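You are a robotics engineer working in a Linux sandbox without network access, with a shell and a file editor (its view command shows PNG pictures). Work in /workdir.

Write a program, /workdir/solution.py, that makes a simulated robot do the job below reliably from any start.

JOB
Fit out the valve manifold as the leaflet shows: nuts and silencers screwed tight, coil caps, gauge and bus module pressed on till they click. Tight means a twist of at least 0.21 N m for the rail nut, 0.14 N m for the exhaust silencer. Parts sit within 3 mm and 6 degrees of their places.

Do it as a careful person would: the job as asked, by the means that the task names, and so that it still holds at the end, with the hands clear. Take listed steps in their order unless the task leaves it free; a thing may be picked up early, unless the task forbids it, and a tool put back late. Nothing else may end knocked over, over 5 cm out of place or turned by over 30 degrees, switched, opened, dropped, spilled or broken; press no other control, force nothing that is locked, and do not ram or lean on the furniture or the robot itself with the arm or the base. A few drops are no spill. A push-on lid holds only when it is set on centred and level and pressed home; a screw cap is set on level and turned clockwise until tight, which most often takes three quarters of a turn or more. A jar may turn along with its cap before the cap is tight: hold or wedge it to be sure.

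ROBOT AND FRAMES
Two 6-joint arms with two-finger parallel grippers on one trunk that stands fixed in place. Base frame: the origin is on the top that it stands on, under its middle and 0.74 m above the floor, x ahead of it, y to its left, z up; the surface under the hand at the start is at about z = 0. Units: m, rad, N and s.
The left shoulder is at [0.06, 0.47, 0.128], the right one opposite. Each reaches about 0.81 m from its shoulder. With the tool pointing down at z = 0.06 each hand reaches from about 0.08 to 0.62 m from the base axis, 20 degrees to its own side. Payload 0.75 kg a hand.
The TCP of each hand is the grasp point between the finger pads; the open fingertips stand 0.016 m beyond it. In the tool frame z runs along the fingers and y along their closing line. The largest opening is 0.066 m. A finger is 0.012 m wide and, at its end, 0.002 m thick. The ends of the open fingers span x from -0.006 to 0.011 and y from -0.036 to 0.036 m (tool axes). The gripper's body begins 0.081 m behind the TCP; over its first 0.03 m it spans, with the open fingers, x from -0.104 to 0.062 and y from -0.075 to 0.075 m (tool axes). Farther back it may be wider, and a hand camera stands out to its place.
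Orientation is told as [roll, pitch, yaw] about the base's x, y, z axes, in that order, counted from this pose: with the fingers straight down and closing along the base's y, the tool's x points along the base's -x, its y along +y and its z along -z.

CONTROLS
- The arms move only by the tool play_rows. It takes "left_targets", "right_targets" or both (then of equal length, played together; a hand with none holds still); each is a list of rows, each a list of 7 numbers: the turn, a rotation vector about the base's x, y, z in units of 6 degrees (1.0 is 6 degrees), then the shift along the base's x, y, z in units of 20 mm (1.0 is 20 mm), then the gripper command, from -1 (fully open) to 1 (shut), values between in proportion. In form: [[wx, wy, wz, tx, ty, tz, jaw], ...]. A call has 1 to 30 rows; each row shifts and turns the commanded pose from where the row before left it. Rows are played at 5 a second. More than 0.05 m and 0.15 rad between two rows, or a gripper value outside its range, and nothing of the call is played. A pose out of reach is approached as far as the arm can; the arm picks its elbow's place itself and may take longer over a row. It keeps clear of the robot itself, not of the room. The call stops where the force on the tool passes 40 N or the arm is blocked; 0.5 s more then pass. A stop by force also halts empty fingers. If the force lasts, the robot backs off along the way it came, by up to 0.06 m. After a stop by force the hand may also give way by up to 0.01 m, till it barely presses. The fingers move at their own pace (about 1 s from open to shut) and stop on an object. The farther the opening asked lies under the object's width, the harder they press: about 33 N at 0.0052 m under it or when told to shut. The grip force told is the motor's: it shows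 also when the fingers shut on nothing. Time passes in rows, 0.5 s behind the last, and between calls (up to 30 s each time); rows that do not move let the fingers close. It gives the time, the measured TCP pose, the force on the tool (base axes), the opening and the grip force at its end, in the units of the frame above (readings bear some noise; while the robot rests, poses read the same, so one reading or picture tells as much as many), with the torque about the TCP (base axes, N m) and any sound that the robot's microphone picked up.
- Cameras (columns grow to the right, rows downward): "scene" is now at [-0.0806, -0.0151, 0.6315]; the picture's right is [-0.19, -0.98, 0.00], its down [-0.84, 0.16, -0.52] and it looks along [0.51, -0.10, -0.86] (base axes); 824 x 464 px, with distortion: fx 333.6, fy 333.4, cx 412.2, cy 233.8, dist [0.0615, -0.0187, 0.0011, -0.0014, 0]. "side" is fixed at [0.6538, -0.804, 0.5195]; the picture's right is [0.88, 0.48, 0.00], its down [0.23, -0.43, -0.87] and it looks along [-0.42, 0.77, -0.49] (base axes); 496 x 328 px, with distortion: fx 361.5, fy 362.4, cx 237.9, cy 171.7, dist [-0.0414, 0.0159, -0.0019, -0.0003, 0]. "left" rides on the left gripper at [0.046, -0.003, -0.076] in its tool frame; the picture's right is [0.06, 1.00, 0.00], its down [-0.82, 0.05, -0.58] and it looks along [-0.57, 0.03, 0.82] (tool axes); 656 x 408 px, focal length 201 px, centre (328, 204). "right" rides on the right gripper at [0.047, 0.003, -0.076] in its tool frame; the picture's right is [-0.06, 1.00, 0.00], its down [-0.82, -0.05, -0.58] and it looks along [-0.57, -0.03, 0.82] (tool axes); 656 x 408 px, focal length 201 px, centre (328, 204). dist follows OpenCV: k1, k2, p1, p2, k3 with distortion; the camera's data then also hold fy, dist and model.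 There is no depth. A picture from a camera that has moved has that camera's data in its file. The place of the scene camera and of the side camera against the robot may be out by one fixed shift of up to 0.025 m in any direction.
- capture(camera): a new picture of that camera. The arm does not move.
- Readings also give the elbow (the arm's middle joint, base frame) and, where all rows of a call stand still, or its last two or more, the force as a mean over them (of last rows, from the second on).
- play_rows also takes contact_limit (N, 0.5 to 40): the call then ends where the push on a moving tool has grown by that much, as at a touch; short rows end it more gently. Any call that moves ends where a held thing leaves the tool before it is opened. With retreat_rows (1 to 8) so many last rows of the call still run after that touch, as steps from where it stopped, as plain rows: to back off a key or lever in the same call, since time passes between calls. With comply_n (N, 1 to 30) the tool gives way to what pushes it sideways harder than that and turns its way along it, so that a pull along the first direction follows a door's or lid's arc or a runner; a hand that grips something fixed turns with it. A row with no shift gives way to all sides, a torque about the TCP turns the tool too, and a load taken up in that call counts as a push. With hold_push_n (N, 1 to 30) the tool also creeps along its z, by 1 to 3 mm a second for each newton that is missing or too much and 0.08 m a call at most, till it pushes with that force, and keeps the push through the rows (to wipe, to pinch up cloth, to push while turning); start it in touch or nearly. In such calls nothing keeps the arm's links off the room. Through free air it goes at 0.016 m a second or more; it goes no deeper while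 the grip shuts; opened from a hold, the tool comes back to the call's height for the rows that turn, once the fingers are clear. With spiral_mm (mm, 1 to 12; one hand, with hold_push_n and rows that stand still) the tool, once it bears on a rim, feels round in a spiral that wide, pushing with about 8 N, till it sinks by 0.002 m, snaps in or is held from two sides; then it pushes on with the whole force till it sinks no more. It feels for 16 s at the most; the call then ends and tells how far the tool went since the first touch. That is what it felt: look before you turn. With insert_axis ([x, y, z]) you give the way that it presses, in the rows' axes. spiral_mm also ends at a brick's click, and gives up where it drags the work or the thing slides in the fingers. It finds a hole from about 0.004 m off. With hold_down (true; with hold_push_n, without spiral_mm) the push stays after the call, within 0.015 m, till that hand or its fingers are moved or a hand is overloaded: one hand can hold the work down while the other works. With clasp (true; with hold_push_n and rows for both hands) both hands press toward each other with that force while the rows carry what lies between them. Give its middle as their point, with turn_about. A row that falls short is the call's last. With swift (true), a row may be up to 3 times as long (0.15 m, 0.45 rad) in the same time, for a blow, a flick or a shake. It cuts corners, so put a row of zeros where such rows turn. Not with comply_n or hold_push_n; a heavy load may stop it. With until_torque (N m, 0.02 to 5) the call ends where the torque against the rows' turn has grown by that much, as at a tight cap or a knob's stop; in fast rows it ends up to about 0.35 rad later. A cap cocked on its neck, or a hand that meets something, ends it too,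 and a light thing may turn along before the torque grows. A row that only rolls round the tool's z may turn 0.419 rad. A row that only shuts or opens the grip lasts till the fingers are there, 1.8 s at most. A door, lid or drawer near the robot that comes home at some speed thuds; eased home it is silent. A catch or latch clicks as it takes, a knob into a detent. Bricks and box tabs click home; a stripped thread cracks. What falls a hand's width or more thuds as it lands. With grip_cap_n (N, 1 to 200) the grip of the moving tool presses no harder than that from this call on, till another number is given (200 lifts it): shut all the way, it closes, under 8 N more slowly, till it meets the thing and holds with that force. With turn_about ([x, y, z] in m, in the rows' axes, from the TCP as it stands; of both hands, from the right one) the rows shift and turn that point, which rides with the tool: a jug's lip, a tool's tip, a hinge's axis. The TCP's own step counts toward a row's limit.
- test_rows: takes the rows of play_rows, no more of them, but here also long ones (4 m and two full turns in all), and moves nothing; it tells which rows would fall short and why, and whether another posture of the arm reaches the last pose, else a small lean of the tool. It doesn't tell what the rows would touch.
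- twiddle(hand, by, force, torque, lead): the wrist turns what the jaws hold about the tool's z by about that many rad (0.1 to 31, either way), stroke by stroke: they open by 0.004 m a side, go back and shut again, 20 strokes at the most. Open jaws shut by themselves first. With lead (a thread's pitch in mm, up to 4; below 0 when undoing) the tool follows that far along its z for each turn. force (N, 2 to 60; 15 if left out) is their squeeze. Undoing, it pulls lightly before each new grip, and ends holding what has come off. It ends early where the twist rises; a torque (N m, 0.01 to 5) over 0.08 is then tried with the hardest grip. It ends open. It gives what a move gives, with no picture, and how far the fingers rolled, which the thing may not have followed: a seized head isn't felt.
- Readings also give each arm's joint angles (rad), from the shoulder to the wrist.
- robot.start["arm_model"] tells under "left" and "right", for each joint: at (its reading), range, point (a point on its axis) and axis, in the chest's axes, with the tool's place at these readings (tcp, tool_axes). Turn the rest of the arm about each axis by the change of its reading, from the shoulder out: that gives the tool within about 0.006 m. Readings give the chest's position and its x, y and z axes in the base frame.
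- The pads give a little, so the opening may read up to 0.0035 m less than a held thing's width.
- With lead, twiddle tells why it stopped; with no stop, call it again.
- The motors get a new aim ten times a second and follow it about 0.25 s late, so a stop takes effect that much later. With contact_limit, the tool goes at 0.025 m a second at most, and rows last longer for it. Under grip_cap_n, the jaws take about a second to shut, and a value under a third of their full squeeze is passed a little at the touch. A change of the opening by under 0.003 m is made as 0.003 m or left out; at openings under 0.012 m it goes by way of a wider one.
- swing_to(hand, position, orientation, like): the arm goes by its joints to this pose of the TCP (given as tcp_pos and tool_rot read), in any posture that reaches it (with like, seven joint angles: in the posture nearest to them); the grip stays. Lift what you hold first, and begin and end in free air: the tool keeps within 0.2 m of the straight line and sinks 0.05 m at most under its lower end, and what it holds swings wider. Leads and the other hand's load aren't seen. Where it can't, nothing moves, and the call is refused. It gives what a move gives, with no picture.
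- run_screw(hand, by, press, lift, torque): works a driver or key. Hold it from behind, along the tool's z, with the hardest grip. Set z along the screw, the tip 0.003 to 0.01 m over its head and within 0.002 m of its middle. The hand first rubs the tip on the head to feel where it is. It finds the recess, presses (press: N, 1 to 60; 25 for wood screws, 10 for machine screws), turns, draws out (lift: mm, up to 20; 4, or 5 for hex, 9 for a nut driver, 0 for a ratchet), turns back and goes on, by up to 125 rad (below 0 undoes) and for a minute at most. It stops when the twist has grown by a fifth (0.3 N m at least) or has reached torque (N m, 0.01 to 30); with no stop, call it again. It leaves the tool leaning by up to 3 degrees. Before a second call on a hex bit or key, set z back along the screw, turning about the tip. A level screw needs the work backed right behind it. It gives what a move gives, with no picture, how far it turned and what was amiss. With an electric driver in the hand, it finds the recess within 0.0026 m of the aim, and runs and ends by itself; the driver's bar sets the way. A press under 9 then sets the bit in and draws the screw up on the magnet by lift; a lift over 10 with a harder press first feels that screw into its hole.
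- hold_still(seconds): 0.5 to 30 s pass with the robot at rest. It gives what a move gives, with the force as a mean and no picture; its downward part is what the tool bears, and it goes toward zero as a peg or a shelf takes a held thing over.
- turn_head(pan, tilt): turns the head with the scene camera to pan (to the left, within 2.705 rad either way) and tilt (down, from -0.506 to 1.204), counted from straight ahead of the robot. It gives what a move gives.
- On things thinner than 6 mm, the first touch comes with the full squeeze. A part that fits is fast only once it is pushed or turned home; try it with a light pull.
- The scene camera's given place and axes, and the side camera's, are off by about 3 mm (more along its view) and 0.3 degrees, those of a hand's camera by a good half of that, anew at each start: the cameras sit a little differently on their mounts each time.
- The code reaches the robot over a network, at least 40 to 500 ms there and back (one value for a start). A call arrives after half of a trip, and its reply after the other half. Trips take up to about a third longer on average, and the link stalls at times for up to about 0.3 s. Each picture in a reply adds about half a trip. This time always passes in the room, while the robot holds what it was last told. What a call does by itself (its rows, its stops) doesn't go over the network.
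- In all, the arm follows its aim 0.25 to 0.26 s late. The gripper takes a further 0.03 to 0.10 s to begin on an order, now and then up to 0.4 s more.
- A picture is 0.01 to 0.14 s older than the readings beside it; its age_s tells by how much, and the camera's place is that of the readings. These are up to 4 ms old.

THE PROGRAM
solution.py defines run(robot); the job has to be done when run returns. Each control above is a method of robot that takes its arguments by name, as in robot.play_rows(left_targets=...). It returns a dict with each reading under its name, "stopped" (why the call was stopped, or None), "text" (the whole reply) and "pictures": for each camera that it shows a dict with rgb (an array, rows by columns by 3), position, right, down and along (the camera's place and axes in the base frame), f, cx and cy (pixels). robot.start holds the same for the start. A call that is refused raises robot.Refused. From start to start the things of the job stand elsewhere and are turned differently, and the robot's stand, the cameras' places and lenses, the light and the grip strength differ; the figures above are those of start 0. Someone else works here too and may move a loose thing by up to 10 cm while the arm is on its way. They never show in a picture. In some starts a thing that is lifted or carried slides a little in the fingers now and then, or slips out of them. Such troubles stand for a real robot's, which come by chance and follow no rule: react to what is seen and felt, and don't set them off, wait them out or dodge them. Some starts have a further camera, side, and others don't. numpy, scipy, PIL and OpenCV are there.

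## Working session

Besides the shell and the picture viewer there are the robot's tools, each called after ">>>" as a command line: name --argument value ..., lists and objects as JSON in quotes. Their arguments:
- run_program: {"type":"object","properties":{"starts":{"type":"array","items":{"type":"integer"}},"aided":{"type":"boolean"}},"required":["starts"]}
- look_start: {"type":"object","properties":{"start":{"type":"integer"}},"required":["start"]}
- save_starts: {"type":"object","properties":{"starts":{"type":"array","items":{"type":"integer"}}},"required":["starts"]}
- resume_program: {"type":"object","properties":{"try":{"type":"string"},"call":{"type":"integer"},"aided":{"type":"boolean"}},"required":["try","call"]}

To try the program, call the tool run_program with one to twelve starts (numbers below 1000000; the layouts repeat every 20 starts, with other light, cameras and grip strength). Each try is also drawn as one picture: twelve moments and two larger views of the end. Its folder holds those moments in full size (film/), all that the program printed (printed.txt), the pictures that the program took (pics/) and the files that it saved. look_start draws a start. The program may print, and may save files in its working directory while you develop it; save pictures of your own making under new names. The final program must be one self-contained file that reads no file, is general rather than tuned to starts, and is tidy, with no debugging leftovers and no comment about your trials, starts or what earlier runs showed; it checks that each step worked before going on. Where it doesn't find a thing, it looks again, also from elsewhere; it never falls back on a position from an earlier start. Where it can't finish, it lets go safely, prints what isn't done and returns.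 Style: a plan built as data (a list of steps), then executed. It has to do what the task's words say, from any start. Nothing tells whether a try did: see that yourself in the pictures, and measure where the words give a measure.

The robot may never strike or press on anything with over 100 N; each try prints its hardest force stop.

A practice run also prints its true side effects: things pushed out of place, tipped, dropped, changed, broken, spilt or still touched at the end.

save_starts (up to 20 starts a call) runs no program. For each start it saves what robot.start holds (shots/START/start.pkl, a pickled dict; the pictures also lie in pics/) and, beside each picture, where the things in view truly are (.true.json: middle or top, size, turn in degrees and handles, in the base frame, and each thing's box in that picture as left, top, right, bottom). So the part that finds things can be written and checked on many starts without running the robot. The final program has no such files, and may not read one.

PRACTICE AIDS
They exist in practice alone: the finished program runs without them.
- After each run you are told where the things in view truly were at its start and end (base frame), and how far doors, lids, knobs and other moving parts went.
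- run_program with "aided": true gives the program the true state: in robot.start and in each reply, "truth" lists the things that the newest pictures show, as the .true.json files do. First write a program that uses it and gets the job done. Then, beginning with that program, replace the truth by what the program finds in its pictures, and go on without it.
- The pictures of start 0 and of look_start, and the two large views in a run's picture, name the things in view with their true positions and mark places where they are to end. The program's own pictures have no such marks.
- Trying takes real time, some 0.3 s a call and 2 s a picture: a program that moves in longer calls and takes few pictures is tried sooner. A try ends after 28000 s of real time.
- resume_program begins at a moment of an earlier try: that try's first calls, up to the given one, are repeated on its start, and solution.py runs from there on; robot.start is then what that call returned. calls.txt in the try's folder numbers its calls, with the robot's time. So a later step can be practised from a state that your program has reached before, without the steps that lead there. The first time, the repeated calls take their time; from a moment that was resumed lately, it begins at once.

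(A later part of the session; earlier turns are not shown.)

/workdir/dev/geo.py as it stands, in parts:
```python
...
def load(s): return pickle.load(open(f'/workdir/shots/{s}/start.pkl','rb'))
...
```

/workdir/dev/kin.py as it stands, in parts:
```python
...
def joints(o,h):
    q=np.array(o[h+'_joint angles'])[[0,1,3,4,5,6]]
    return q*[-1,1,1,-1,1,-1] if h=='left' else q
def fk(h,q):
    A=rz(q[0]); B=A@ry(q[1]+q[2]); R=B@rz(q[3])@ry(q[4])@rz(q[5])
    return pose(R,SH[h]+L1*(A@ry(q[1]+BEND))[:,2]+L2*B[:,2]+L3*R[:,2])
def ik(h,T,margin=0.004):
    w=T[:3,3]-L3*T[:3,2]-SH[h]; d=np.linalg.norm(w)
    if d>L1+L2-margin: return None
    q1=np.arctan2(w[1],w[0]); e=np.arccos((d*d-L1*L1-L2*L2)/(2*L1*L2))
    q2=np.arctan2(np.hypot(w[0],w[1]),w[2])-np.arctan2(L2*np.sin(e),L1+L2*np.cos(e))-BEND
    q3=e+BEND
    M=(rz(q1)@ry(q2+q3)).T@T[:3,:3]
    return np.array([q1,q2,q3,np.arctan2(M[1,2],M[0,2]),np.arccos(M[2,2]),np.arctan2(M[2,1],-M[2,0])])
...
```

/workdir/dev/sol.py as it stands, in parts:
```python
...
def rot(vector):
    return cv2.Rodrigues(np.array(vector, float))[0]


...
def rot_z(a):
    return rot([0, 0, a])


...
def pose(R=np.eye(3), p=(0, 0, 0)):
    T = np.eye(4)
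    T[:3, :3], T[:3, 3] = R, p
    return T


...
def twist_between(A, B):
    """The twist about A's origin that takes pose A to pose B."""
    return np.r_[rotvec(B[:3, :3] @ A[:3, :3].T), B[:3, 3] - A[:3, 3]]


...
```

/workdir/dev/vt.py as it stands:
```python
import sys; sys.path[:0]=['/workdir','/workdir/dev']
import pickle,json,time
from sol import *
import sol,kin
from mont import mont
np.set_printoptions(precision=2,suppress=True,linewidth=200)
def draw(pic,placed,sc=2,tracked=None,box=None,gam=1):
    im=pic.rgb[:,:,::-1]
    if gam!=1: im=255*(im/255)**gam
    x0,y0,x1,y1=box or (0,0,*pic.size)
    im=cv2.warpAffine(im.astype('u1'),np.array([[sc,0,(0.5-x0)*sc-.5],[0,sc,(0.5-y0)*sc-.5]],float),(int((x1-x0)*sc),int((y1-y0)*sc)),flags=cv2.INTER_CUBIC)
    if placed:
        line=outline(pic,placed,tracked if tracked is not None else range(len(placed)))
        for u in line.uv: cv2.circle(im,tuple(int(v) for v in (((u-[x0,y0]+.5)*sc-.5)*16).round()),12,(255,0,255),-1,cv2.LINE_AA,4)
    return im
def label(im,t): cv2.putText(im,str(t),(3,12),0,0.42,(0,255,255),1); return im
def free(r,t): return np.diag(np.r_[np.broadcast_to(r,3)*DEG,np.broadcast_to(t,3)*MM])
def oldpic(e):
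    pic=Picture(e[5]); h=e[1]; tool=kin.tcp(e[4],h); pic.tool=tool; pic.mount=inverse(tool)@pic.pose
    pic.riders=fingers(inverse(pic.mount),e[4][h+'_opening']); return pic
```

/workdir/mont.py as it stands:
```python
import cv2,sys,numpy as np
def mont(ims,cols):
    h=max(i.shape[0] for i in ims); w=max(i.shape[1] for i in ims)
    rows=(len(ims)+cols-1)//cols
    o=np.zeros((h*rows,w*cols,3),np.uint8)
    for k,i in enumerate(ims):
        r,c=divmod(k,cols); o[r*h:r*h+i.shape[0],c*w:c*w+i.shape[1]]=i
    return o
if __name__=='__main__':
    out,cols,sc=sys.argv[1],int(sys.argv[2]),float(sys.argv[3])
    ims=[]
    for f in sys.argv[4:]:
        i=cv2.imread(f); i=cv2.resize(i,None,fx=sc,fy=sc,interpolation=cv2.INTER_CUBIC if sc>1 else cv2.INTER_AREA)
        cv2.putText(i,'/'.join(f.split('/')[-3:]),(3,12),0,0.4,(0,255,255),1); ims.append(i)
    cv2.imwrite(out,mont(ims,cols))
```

View /workdir/v/a.png

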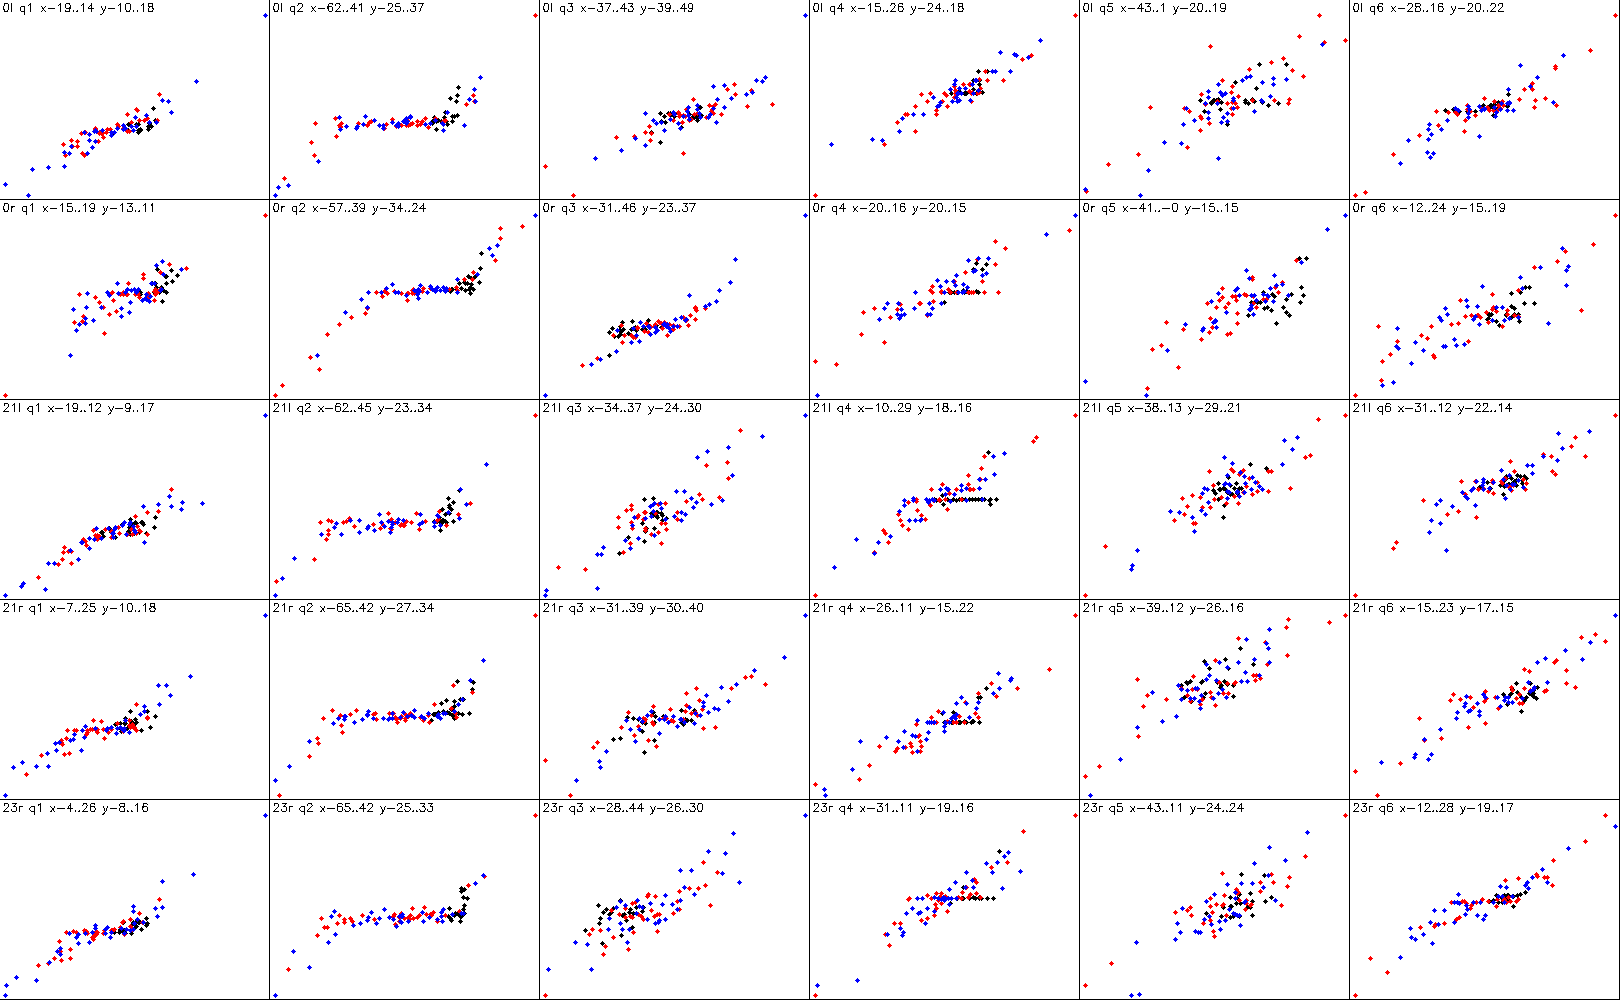

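```bash
cd /workdir/dev; python3 -c "
from vt import *
np.set_printoptions(precision=1,suppress=True,linewidth=200)
for s,h,r in ((21,'right',.53),):
    D=[d for d in pickle.load(open(f'../runs/006_start{s}/steps.pkl','rb')) if d[0]==h and d[1]==r]
    for d in D[4:44]: print(d[2],d[3],d[4],((d[5]-D[0][5])*1e3).round().astype(int),((d[7]-D[0][7])*1e3).round().astype(int),(d[6]-d[7])*1e3,np.array(d[8]))
"
```

```text
4 1 0 [ 4 12 -8  4  4  4] [  6  12 -12   2  -3   5] [-0.6  0.3  2.2 -0.  -2.9  1.2] [-5.6 -0.3  2.3]
5 1 0 [  5  15 -10   5   5   5] [  7  23 -17   2  -2   7] [-0.4  0.4 -0.7 -0.   0.9  0.4] [-23.9  -0.2  -5.2]
6 1 0 [  6  18 -12   6   6   6] [  9  25 -17   2  -2  10] [ 0.4  1.5 -2.5  0.   0.6  0.2] [-22.3  -1.2  -3.9]
7 1 0 [  7  21 -14   7   7   7] [ 11  32 -24   7   5  10] [-0.9 -0.5 -0.9  0.   2.   1. ] [-25.6   0.2  -5.4]
8 1 0 [  8  24 -16   8   8   8] [ 11  32 -24   7   7  10] [-0.7  0.5 -2.6  0.   0.7  1.2] [-17.5  -0.4  -1.8]
9 1 0 [  9  27 -18   9   9   9] [ 11  32 -26   7   5  10] [ 0.3 -0.5  1.4  0.1 -0.3  2.1] [-10.   -0.3   1.1]
10 1 0 [ 10  30 -20  10  10  10] [ 12  37 -28   7   5  12] [ 0.2  0.2 -0.1  0.1  0.4  1. ] [-22.5  -0.9  -4.2]
11 1 0 [ 11  33 -22  11  11  11] [ 14  49 -42   7  12  13] [-0.1 -0.   0.4  0.2 -0.8  1.8] [-25.4  -1.   -6. ]
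12 1 0 [ 12  36 -24  12  12  12] [ 14  49 -42   7  12  13] [ 0.8  0.5 -0.6  0.1 -0.4  0.7] [-10.   -0.8  -0.6]
13 1 0 [ 13  39 -26  13  13  13] [ 16  54 -47  14  18  15] [-1.  -0.3  1.7  0.2 -0.9 -1. ] [-8.6 -0.7  0.1]
14 1 0 [ 14  42 -28  14  14  14] [ 16  54 -47  14  18  15] [-0.8  0.8  0.8  0.2 -1.1 -0.8] [-0.6 -0.1  3.1]
15 1 0 [ 15  45 -30  15  15  15] [ 16  56 -45  14  16  15] [-0.1  0.4 -3.   0.2  1.1 -0.1] [ 2.5 -1.   3.8]
16 1 0 [ 16  48 -32  16  16  16] [ 18  58 -45  14  14  15] [-1.  -0.3 -0.3  0.2 -0.9  1. ] [-20.4  -1.3  -2. ]
17 1 0 [ 17  51 -34  17  17  17] [ 19  60 -47  14  16  17] [-0.5 -0.   1.9  0.3 -2.5  0.5] [-6.7 -0.4  1. ]
18 1 0 [ 18  54 -36  18  18  18] [ 19  61 -45  14  14  17] [ 0.4 -1.   0.5  0.4 -1.1  1.4] [ 0.5 -0.2  4.4]
19 1 0 [ 19  57 -38  19  19  19] [ 21  67 -49  21  18  19] [-0.3 -1.4  2.2 -1.5 -1.4  0.7] [-26.1   0.4  -5.2]
20 1 0 [ 19  57 -38  19  19  19] [ 21  70 -54  21  19  19] [-0.6  0.6 -1.6  0.4  1.3 -1.5] [-25.5  -0.5  -5.1]
21 1 0 [ 19  57 -38  19  19  19] [ 21  70 -56  21  21  19] [-0.6  1.1 -0.8  0.4  0.1 -1.5] [-23.1  -0.9  -3.6]
22 1 0 [ 19  57 -38  19  19  19] [ 21  70 -56  21  21  19] [-0.6  1.6 -1.7  0.4  0.5 -1.5] [-19.7  -0.2  -3.9]
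23 1 0 [ 19  57 -38  19  19  19] [ 21  72 -57  21  21  19] [-0.4 -1.9  1.9  0.4 -2.7 -1.4] [-18.8   0.   -2.9]
24 1 0 [ 12  32 -16  12   9  14] [ 18  72 -42  16  16  15] [-1.2 -1.  -0.4  0.3 -0.2  0.8] [20.3  0.5  3.6]
25 1 2 [ 11  10 -22   4   5  -6] [ 16  63 -42   5  12  -2] [ 0.4 -1.4  1.6 -0.5 -1.5  0.3] [20.4  1.  -0.9]
26 4 0 [  6 -12 -21   0   2  -1] [ 12  46 -43   2  11  -2] [ 0.7 -1.3  0.5 -0.2 -2.5  1.6] [17.3  0.3 -1.4]
27 4 2 [  3  12 -19   2   6   0] [ 11  44 -42   0  11   3] [-0.4 -0.4  1.7 -0.2 -3.7 -0.5] [-11.8   0.6  -5. ]
28 1 0 [ -3 -12 -18   3  -4  -2] [  4  44 -42   3   9   3] [-0.2  1.6 -2.5  0.8 -0.5 -0.3] [ 6.5  0.4 -3.2]
29 1 2 [ -1  -6 -10   0  -3   1] [  4  40 -29   0  -2   3] [-0.6 -0.   0.5 -0.1 -1.9  1.3] [26.9 -0.7  2.8]
30 4 0 [  2 -11   0   3   0   1] [  4  40 -23   3  -2   3] [-0.8 -0.1  0.8  0.8 -1.1  1. ] [12.9  0.2 -2.3]
31 4 2 [ 10  35  27  12   3 -10] [11 42 14 12 -3 -7] [ 0.4 -0.7  3.7 -1.1 -3.1 -0. ] [-10.   -0.7   0.6]
32 1 0 [ 6 35 -3 10  5  0] [11 44  2 12 -3 -6] [ 0.4 -0.3 -0.8  1.2 -1.   1. ] [-22.7   0.   -3.3]
33 1 2 [ 2 18 -6  9  2  1] [  9  44 -12  10  -2  -2] [ 0.2 -1.2  1.7  0.5 -1.7 -0.1] [-2.1  0.5 -2.4]
34 4 0 [  0  44  16  10 -15   1] [  7  56  -9  10 -12   0] [ 0.3 -1.3  2.  -0.4 -1.9  0.8] [1.3 0.3 5.5]
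35 4 2 [  6  14  37  -4 -14   9] [  7  56  14   0 -14   7] [ 0.1 -0.8  2.3 -0.1 -0.9  0.9] [22.9 -0.5  2.9]
36 1 0 [  4  50  25  -7 -11  -4] [  7  58  18  -5 -17   1] [-0.2 -2.   2.5 -0.6 -2.9 -0.3] [-18.8  -0.3  -2.9]
37 1 2 [  6  42  34 -10   6  -5] [ 7 60 19 -5 -5 -4] [ 0.2 -0.  -0.1 -1.2 -0.3  0.2] [ 7.8 -0.1  3.3]
38 4 0 [10 19 13 -5  9 -2] [14 60  2 -5  7  1] [-0.2  1.5 -2.4  0.4  0.6  1.8] [-6.  -0.7 -6.7]
39 4 2 [ -2 -18  16   5   4 -11] [ 4 40 -2  5  9 -9] [-0.2 -0.3  0.7 -1.  -1.7  1.8] [ 4.   0.8 -6.5]
40 1 0 [  4 -38  -1   7 -14  -3] [  4  14  -5   5 -14   0] [-0.3 -0.8  0.  -0.1 -0.5 -0.6] [ 1.3 -0.2 -6.3]
41 1 2 [  3 -24   2  10 -14  11] [  4  12 -16   9 -14   8] [ 0.3  0.1  2.   0.  -1.5  1.8] [-11.9  -0.8  -6.9]
42 4 0 [  3 -10   6   7  -7   7] [  4  12 -14   9 -12   8] [ 0.5 -0.4  1.8  0.  -2.8  2. ] [11.8 -0.3  4.4]
43 4 2 [  2 -10  -2   5  -5   2] [  4  12 -19   3  -5   5] [ 0.9  1.5  0.5 -0.   0.7  2.7] [-18.7  -0.4  -5.4]
```

```bash
cd /workdir/dev; cat > t7.py <<'E'
from vt import *
from scipy.optimize import least_squares
np.set_printoptions(precision=1,suppress=True,linewidth=200)
def jac(h,q):
    T=kin.fk(h,q);return np.array([twist_between(T,kin.fk(h,q+1e-5*e))/1e-5 for e in np.eye(6)]).T
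allr=[]
for s in (0,21,23):
 for h in('left','right'):
  for r in(.53,.35):
    D=[d for d in pickle.load(open(f'../runs/006_start{s}/steps.pkl','rb')) if d[0]==h and d[1]==r]
    c=np.array([d[5] for d in D])*1e3;q=np.array([d[7] for d in D])*1e3
    def res(x): return q[1:]-np.clip(q[:-1],c[1:]+x[:6]-x[6:],c[1:]+x[:6]+x[6:])
    f=least_squares(lambda x:res(x).ravel(),np.r_[(q-c).mean(0),[3,15,6,3,3,3]]);R=res(f.x);J=jac(h,D[0][5]);E=R@J.T
    tau=np.array([np.r_[d[9],d[8]] for d in D])@J
    kp=[np.polyfit((q-c)[:,j],tau[:,j],1) for j in range(6)]
    print(s,h[0],r,'c',f.x[:6],'b',f.x[6:],'sd',R.std(0),'cart',E.std(0),'tau',np.percentile(np.abs(tau-np.median(tau,0)),90,axis=0).round(2))
    allr.append(E)
E=np.array(allr);k=np.arange(1,100)
for m in range(4): print(m,E[:,(k>=24)&(k%4==m)].reshape(-1,6).std(0))
print('ramp',E[:,k<20].reshape(-1,6).std(0),'still',E[:,(k>=20)&(k<24)].reshape(-1,6).std(0))
np.set_printoptions(precision=2)
print('autocorr',[(E[:,l:]*E[:,:-l]).mean((0,1))/(E**2).mean((0,1)) for l in(1,2,3)])
print(np.corrcoef(E.reshape(-1,6).T))
E
python3 t7.py
```

```text
0 l 0.53 c [ 4.8 16.6 -7.7 -7.2 20.1  6.8] b [ 2.4 22.1  5.1  1.6  3.5  2.9] sd [1.2 2.3 4.6 1.7 3.6 2.1] cart [1.7 3.7 2.  0.7 0.7 1.3] tau [0.6 3.1 5.8 0.3 4.  0.1]
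0 l 0.35 c [ 8.9 -0.4 -8.9 -7.2 28.6 10.5] b [ 2.3 16.5  7.6  3.   4.3  3.3] sd [1.6 1.8 2.  1.9 2.3 2.5] cart [1.8 2.8 2.3 0.6 0.6 0.7] tau [0.5 1.8 4.7 0.2 2.4 0.1]
0 r 0.53 c [-1.9 19.   2.7  2.2  8.3 -4.4] b [ 3.2 23.1  6.1  2.2  3.   3.1] sd [1.2 2.4 5.4 1.9 4.3 1.9] cart [1.9 3.5 1.8 0.7 0.6 1.6] tau [0.7 2.9 5.8 0.3 4.3 0.1]
0 r 0.35 c [-1.6  4.3 -1.7  2.5 16.8 -6.5] b [ 2.8 16.2  7.4  2.6  4.3  3.4] sd [1.4 1.9 2.1 2.  2.4 2.7] cart [1.9 2.9 2.5 0.7 0.5 0.7] tau [0.5 1.7 4.1 0.3 2.4 0.1]
21 l 0.53 c [ 6.1 16.9  1.5 -9.3 10.6  8. ] b [ 2.2 23.3  4.   2.8  2.2  3.8] sd [1.1 1.8 3.8 2.  3.3 2. ] cart [2.  3.1 1.9 0.6 0.6 1.1] tau [0.5 2.6 5.6 0.2 4.4 0.1]
21 l 0.35 c [ 10.5   1.7  -3.3 -10.1  21.1  14. ] b [ 1.7 19.4  7.1  2.3  4.9  4.2] sd [1.6 1.7 2.  2.1 2.3 2.8] cart [1.9 2.5 2.6 0.6 0.6 0.6] tau [0.5 1.7 4.  0.3 2.4 0.1]
21 r 0.53 c [-4.9 18.1 -3.6  7.4 14.9 -6.5] b [ 2.7 23.6  5.9  1.6  4.1  3.3] sd [1.2 2.2 4.2 1.9 3.4 2. ] cart [1.9 3.6 2.1 0.7 0.7 1.3] tau [0.5 2.9 5.9 0.2 4.4 0.1]
21 r 0.35 c [ -6.5   1.3  -6.2   8.3  23.1 -13.2] b [ 2.6 17.1  6.8  2.7  4.7  3.5] sd [1.4 1.5 2.  1.8 2.4 2.4] cart [1.7 2.6 2.4 0.6 0.5 0.6] tau [0.5 1.9 4.3 0.3 2.4 0.1]
23 l 0.53 c [ 4.5 14.9  5.2 -6.1  8.7  5.2] b [ 2.2 23.4  6.3  2.4  2.2  3.8] sd [1.  2.1 3.7 1.8 3.2 1.6] cart [1.8 3.3 1.7 0.6 0.6 1.1] tau [0.6 3.  6.  0.3 4.3 0.1]
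23 l 0.35 c [ 7.4  1.1 -1.4 -7.  18.8  8. ] b [ 2.6 17.7  8.7  3.   6.   4.2] sd [1.5 1.6 1.8 2.1 2.2 2.6] cart [2.  2.6 2.6 0.5 0.5 0.6] tau [0.5 1.9 4.1 0.3 2.3 0.1]
23 r 0.53 c [-7.3 16.7 -0.8  8.9 14.9 -9. ] b [ 2.6 24.8  6.1  3.   2.8  3.3] sd [1.  2.  4.  1.9 3.5 1.6] cart [1.8 3.7 1.8 0.6 0.6 1.3] tau [0.6 3.  5.7 0.3 4.3 0.1]
23 r 0.35 c [-10.1   0.4  -5.1   9.2  24.  -17. ] b [ 2.3 18.   7.8  2.9  4.   2.5] sd [1.3 1.7 2.1 2.2 2.6 2.7] cart [2.  2.9 2.4 0.6 0.5 0.7] tau [0.5 2.  4.5 0.3 2.5 0.1]
0 [1.8 2.9 2.4 0.6 0.5 1.1]
1 [2.  3.4 2.4 0.7 0.6 1.2]
2 [1.9 3.3 2.3 0.6 0.6 1.1]
3 [2.  3.2 2.5 0.7 0.6 1. ]
ramp [1.6 2.8 1.4 0.5 0.6 0.8] still [1.5 1.3 0.8 0.3 0.3 0.4]
autocorr [array([ 0.  , -0.  ,  0.03,  0.05,  0.12,  0.13]), array([ 0.01, -0.02,  0.07,  0.05,  0.09,  0.03]), array([ 0.06, -0.08,  0.03, -0.07,  0.09, -0.02])]
[[ 1.   -0.01 -0.06  0.01  0.4   0.  ]
 [-0.01  1.    0.02 -0.75  0.01 -0.63]
 [-0.06  0.02  1.   -0.01  0.24 -0.  ]
 [ 0.01 -0.75 -0.01  1.   -0.01  0.44]
 [ 0.4   0.01  0.24 -0.01  1.   -0.04]
 [ 0.   -0.63 -0.    0.44 -0.04  1.  ]]
```

```bash
cd /workdir/dev; cat > t8.py <<'E'
from vt import *
from scipy.optimize import least_squares
np.set_printoptions(precision=1,suppress=True,linewidth=200)
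sets=[]
for run,s in (('004',0),('004',19),('004',9),('005',2),('005',22)):
    L=pickle.load(open(f'../runs/{run}_start{s}/log.pkl','rb'))
    for h in('left','right'):
        E=[e for e in L[:(len(L) if run=='004' else 35 if h=='left' else 133)] if e[0]=='move' and e[1]==h]
        rows=[]
        for a,b in zip(E,E[1:]):
            qa,qb=kin.joints(a[4],h),kin.joints(b[4],h)
            rows.append((b[2],qb,np.where(abs(qb-qa)>0.012,np.sign(qb-qa),0)))
        st=pickle.load(open(f'../shots/{s%20}/start.pkl','rb'))
        sets.append((run,s,h,rows,st[h+'_tool_rot']))
def res(x):
    out=[]
    for i,(run,s,h,rows,_) in enumerate(sets):
        d=x[20+6*i:26+6*i]*1e-3
        for T,q,sg in rows:
            c=kin.ik(h,pose(T[:3,:3]@rot(d[:3]),T[:3,3]+d[3:]),-1);a=np.sin(q[1]+kin.BEND);b=np.sin(q[1]+q[2]);t=T[:3,2]@rot_z(q[0])
            sag=np.array([0,x[0]+x[1]*a+x[2]*b,x[3]+x[4]*b,x[5]*t[1]+x[6]*np.sin(q[5]),x[7]*t[0]+x[8]*np.cos(q[5])+x[9],0])
            bb=x[10:16]+[0,x[16]*a+x[17]*(b-1),x[18]*(b-1),0,0,0]
            out.append(np.nan_to_num(((q-c)*1e3-sag+bb*sg)*(sg!=0)))
    return np.array(out)
f=least_squares(lambda x:np.r_[res(x).ravel()/2.5,x/30],np.zeros(20+6*len(sets)),loss='soft_l1')
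print(f.x[:10],f.x[10:20],res(f.x).std(0))
for i,st in enumerate(sets): print(st[:3],f.x[20+6*i:26+6*i],st[4])
E
python3 t8.py 2>/dev/null
```

```text
[ 12.2  18.3   1.   -8.9  16.7 -13.7   0.9   5.3  -0.3  -1.5] [ 2.8 13.1  7.9  1.7  3.2  3.4  9.9  0.2 -0.6 -0. ] [2.5 3.4 5.3 2.  4.2 3.4]
('004', 0, 'left') [ 17.9 -14.3  -0.1  -1.1   1.2  10. ] [0.01, 0.009, -0.002]
('004', 0, 'right') [-12.1 -14.6  -2.   -1.2  -0.4   6.4] [-0.009, 0.009, 0.0]
('004', 19, 'left') [ 18.5 -11.7   3.3  -1.4   1.1   8.1] [0.011, 0.007, 0.0]
('004', 19, 'right') [-20.9 -10.6  -0.7  -1.5  -1.5   8.5] [-0.012, 0.007, 0.002]
('004', 9, 'left') [  3.8 -14.9   1.   -0.4  -0.1   5.9] [0.004, 0.01, 0.0]
('004', 9, 'right') [ -2.1 -15.8  -1.2   0.4  -0.5   5.1] [-0.002, 0.01, -0.002]
('005', 2, 'left') [ 6.7 -7.3 -1.  -1.2  1.2 10. ] [0.009, 0.007, 0.0]
('005', 2, 'right') [-6.6  0.9 -0.8  0.5 -1.7  7.5] [-0.012, 0.008, 0.0]
('005', 22, 'left') [ 8.1 -5.7 -0.2 -0.8  0.9  9.4] [0.009, 0.007, 0.0]
('005', 22, 'right') [-5.2  6.5  1.4  1.2  0.6  4.9] [-0.012, 0.008, 0.0]
```

```bash
cd /workdir && ls && ls src dev runs
```

```text
build.py
crop.py
dev
mont.py
pics
runs
shots
solution.py
src
start0
v
dev:
ba.py
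crops.py
exlib.py
geo.py
kin.py
sol.py
t1.pkl
t1.py
t2.py
t3.pkl
t3.py
t4.py
t5.py
t6.py
t7.py
t8.py
vt.py

runs:
002_start9
003_start0
004_start0
004_start10
004_start19
004_start9
005_start2
005_start22
006_start0
006_start21
006_start23

src:
a_geometry.py
b_solids.py
c_shapes.py
d_vision.py
```

```bash
cd /workdir && cat src/a_geometry.py src/b_solids.py src/c_shapes.py
```

```text
"""Fits out the valve manifold as its leaflet shows.

The arms' readings are too coarse for the fits, so the hand cameras guide every grasp and every
insertion: models of the manifold and the parts are matched to the edges in each picture.
PLAN, at the end, lists the steps; run() carries them out and checks each before the next.
"""
import itertools
from dataclasses import dataclass, field

import cv2
import numpy as np
from scipy.spatial import ConvexHull

cv2.setNumThreads(1)

# ------------------------------------------------------------------------------------ geometry

MM = 1e-3
DEG = np.pi / 180
UP = np.array([0.0, 0.0, 1.0])
DOWNWARD = np.diag([-1.0, 1.0, -1.0])
norm = np.linalg.norm


def unit(v):
    return v / np.maximum(norm(v, axis=-1, keepdims=True), 1e-12)


def rot(vector):
    return cv2.Rodrigues(np.array(vector, float))[0]


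def rotvec(R):
    axis = np.array([R[2, 1] - R[1, 2], R[0, 2] - R[2, 0], R[1, 0] - R[0, 1]]) / 2
    cosine = (np.trace(R[:3, :3]) - 1) / 2
    if cosine < -0.99:
        return cv2.Rodrigues(np.array(R[:3, :3]))[0].ravel()
    return unit(axis) * np.arctan2(norm(axis), cosine)


def rot_x(a):
    return rot([a, 0, 0])


def rot_y(a):
    return rot([0, a, 0])


def rot_z(a):
    return rot([0, 0, a])


def rot_between(a, b):
    """The least turn that takes direction a to direction b."""
    axis = np.cross(a, b)
    return rot(unit(axis) * np.arctan2(norm(axis), np.dot(a, b)))


def pose(R=np.eye(3), p=(0, 0, 0)):
    T = np.eye(4)
    T[:3, :3], T[:3, 3] = R, p
    return T


def shift(x=0.0, y=0.0, z=0.0):
    return pose(p=(x, y, z))


def inverse(T):
    return pose(T[:3, :3].T, -T[:3, :3].T @ T[:3, 3])


def apply(T, points):
    return np.asarray(points) @ T[:3, :3].T + T[:3, 3]


def nudge(twist, centre):
    """The motion that turns by twist[:3] about centre and shifts by twist[3:]."""
    R = rot(twist[:3])
    return pose(R, centre - R @ centre + twist[3:])


def twist_between(A, B):
    """The twist about A's origin that takes pose A to pose B."""
    return np.r_[rotvec(B[:3, :3] @ A[:3, :3].T), B[:3, 3] - A[:3, 3]]


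def blend(A, B, share):
    return nudge(share * twist_between(A, B), A[:3, 3]) @ A


def heading(T):
    return np.arctan2(T[1, 0] - T[0, 1], T[0, 0] + T[1, 1])


def lean(T):
    return np.arccos(np.clip(T[2, 2], -1, 1))


def wrap(angle, period=2 * np.pi):
    return (angle + period / 2) % period - period / 2


# -------------------------------------------------------------------------------------- solids

# Each colour's mean and spread in (red over green, blue over green, brightness), as logarithms
# and against the colour of the table.
PALETTE = {
    "table": ((0.0, -0.02, -0.15), (0.04, 0.07, 0.40)),
    "metal": ((-0.08, 0.27, -0.15), (0.06, 0.10, 0.50)),
    "white": ((-0.02, 0.12, -0.10), (0.04, 0.08, 0.40)),
    "slate": ((-0.05, 0.30, -0.90), (0.08, 0.14, 0.40)),
    "black": ((-0.02, 0.10, -1.80), (0.12, 0.20, 0.40)),
    "red": ((1.30, 0.15, -0.90), (0.35, 0.25, 0.45)),
    "blue": ((-0.60, 0.80, -0.70), (0.25, 0.20, 0.45)),
    "green": ((-0.90, -0.35, -0.80), (0.30, 0.20, 0.45)),
    "brass": ((0.28, -0.85, -0.60), (0.12, 0.35, 0.40)),
    "yellow": ((0.15, -1.30, -0.45), (0.10, 0.45, 0.40)),
}
COLOUR = {name: index for index, name in enumerate(PALETTE)}
MAX_FACES = 26


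class Solid:
    """The convex hull of some corners (given in mm), with points spread along its edges."""

    def __init__(self, corners, colour, spacing=1.6, tracked=True):
        self.corners = np.array(corners, float) * MM
        self.colour = COLOUR[colour]
        self.middle = (self.corners.min(0) + self.corners.max(0)) / 2
        self.radius = norm(self.corners - self.middle, axis=1).max()
        hull = ConvexHull(self.corners)
        _, first, face = np.unique(hull.equations.round(5) + 0.0, axis=0, return_index=True,
                                   return_inverse=True)
        face = face.ravel()
        self.planes = hull.equations[first]
        self.edges = np.zeros((0, 4, 3))
        for a, neighbours in enumerate(hull.neighbors if tracked else []):
            for opposite, b in enumerate(neighbours):
                if face[a] < face[b]:
                    start, end = self.corners[np.delete(hull.simplices[a], opposite)]
                    self.add_edge(start, end, self.planes[[face[a], face[b]], :3], spacing * MM)

    def add_edge(self, start, end, normals, spacing):
        """Each row of edges holds a point, the stretch it stands for and both faces' normals."""
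        length = norm(end - start)
        if length > 0.75 * MM:
            count = max(1, round(length / spacing))
            step = (end - start) / count
            rows = [[start + (k + 0.5) * step, step, *normals] for k in range(count)]
            self.edges = np.concatenate([self.edges, rows])


def block(x, y, z, colour, cut=0.0, **options):
    """A box over the ranges x, y and z; cut takes off its upright corners."""
    outline = {(a + da * dx, b + db * dy) for a, da in zip(x, (cut, -cut))
               for b, db in zip(y, (cut, -cut)) for dx, dy in ((1, 0), (0, 1))}
    return Solid([(*xy, h) for xy in sorted(outline) for h in z], colour, **options)


def drum(radius, z, colour, at=(0, 0), sides=24, top=None, **options):
    """An upright cylinder or cone; with six sides, radius is half the width across the flats."""
    angles = (np.arange(sides) + 0.5) * 2 * np.pi / sides
    stretch = np.cos(np.pi / sides) ** (-1 if sides == 6 else -2 / 3)
    ring = np.c_[np.cos(angles), np.sin(angles)] * stretch
    rings = zip((radius, top or radius), z)
    return Solid([(*(at + r * xy), h) for r, h in rings for xy in ring], colour, **options)


def both(half, middle=0.0):
    return middle - half, middle + half


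class Shape:
    """A rigid thing made of solids, packed into arrays."""

    def __init__(self, *solids):
        self.solids = solids
        self.planes = np.array([np.resize(s.planes, (MAX_FACES, 4)) for s in solids])
        self.middles = np.array([s.middle for s in solids])
        self.radii = np.array([s.radius for s in solids])
        self.colours = np.array([s.colour for s in solids])
        self.corners = np.concatenate([s.corners for s in solids])
        self.edges = np.concatenate([s.edges for s in solids])
        self.sharp = np.einsum("ij,ij->i", self.edges[:, 2], self.edges[:, 3]) < 0.3
        self.low, self.high = self.corners.min(0), self.corners.max(0)
        self.middle = (self.low + self.high) / 2
        self.radius = norm(self.corners - self.middle, axis=1).max()

    def edges_facing(self, eye):
        """Indices of the outline and the creases that face an eye in the shape's frame."""
        view = eye - self.edges[:, 0]
        a, b = (np.einsum("ij,ij->i", view, self.edges[:, k]) > 0 for k in (2, 3))
        return np.flatnonzero((a != b) | (a & self.sharp))

    def distance(self, points):
        """A lower bound on how far each point, in the shape's frame, lies outside it."""
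        heights = self.planes[:, :, :3] @ points.T + self.planes[:, :, 3:]
        return heights.max(1).min(0)


def cast(placed, eye, rays):
    """Where unit rays from eye first meet one of the (shape, pose) pairs.

    Gives each ray's range, colour, face normal and index into placed (-1 for none).
    """
    normals, gaps, middles = [], [], []
    for shape, T in placed:
        normals.append(shape.planes[:, :, :3] @ T[:3, :3].T)
        gaps.append(shape.planes[:, :, 3] + normals[-1] @ (eye - T[:3, 3]))
        middles.append(apply(T, shape.middles) - eye)
    normals, gaps, middles = (np.concatenate(a).astype("f4") for a in (normals, gaps, middles))
    radii = np.concatenate([shape.radii for shape, _ in placed])
    colours = np.concatenate([shape.colours for shape, _ in placed])
    owners = np.concatenate([[k] * len(shape.radii) for k, (shape, _) in enumerate(placed)])
    rays = rays.astype("f4")
    tangent = (middles ** 2).sum(1) - radii ** 2
    ray, solid = np.nonzero(rays @ middles.T > np.where(tangent > 0, np.abs(tangent) ** 0.5, -9))
    slope = (normals[solid] @ rays[ray, :, None])[:, :, 0]
    reach = -gaps[solid] / np.where(slope == 0, 1e-12, slope)
    entries = np.where(slope < 0, reach, -np.inf)
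    face = entries.argmax(1)
    entry = entries[np.arange(len(face)), face]
    hits = np.flatnonzero((entry > 0) & (entry < np.where(slope >= 0, reach, np.inf).min(1)))
    hits = hits[np.argsort(-entry[hits])]
    ranges, normal = np.full(len(rays), np.inf), np.tile(UP, (len(rays), 1))
    colour, owner = np.full(len(rays), COLOUR["table"]), np.full(len(rays), -1)
    ranges[ray[hits]] = entry[hits]
    normal[ray[hits]] = normals[solid[hits], face[hits]]
    colour[ray[hits]] = colours[solid[hits]]
    owner[ray[hits]] = owners[solid[hits]]
    return ranges, colour, normal, owner


# -------------------------------------------------------------------------------------- shapes

STATIONS = [(34 * k - 85, -24) for k in range(6)]
STUDS = [(-122, -37), (122, -37)]
PORTS = [(-22, 38), (45, 38), (110, 38)]
CONNECTOR = (-100, 38)
DECK = 30


def manifold_shape():
    def above(low, high):
        return DECK + low, DECK + high

    solids = [block(both(145), (-72, 74), (6, DECK), "metal", spacing=4),
              block(both(164), (-72, 74), (0, 6), "slate", cut=3, tracked=False),
              block(both(16.8, CONNECTOR[0]), both(6.8, CONNECTOR[1]), above(0, 7.5), "black")]
    for x, y in STATIONS:
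        solids += [block(both(9.1, x), both(24.55, y), above(0, 0.4), "black", cut=1.2, spacing=2.5),
                   block(both(5, x), (-86, -72), (12, 24), "brass", tracked=False),
                   drum(3, above(0, 7), "metal", (x, y - 15), sides=8, tracked=False),
                   drum(2, above(0, 7), "metal", (x, y + 15), sides=8, tracked=False)]
    for at in STUDS:
        solids += [drum(6, above(0, 31.5), "metal", at, sides=6, tracked=False),
                   drum(4, above(31.5, 58), "metal", at, sides=8, tracked=False)]
    solids += [drum(5.25, above(0, 0.05), "black", at, sides=16) for at in PORTS]
    return Shape(*solids)


MANIFOLD = manifold_shape()


def finger_shape(side):
    """One finger in the tool frame, with the gripper shut."""
    def piece(*levels):
        return Solid([(x, side * y, z) for z, xs, ys in levels for x in xs for y in ys], "black",
                     tracked=False)

    return Shape(piece((16.5, (-5, 6.2), (0, 1.5)), (-44, (-28, 18.5), (5.8, 26.2))),
                 piece((-38, (-25, 17), (5.3, 24)), (-44, (-29, 23), (6, 26.5)),
                       (-49, (-31, 25.3), (6.5, 26.5)), (-55, (-29, 23.6), (7, 26.5)),
                       (-59, (-22, 18), (7, 26.5))),
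                 piece((-58, (-21, 17.3), (7, 26.5)), (-81, (-21, 17.3), (7, 26.5))))


FINGERS = {side: finger_shape(side) for side in (-1, 1)}


def fingers(tool, opening):
    return [(shape, tool @ shift(y=side * opening / 2)) for side, shape in FINGERS.items()]
```

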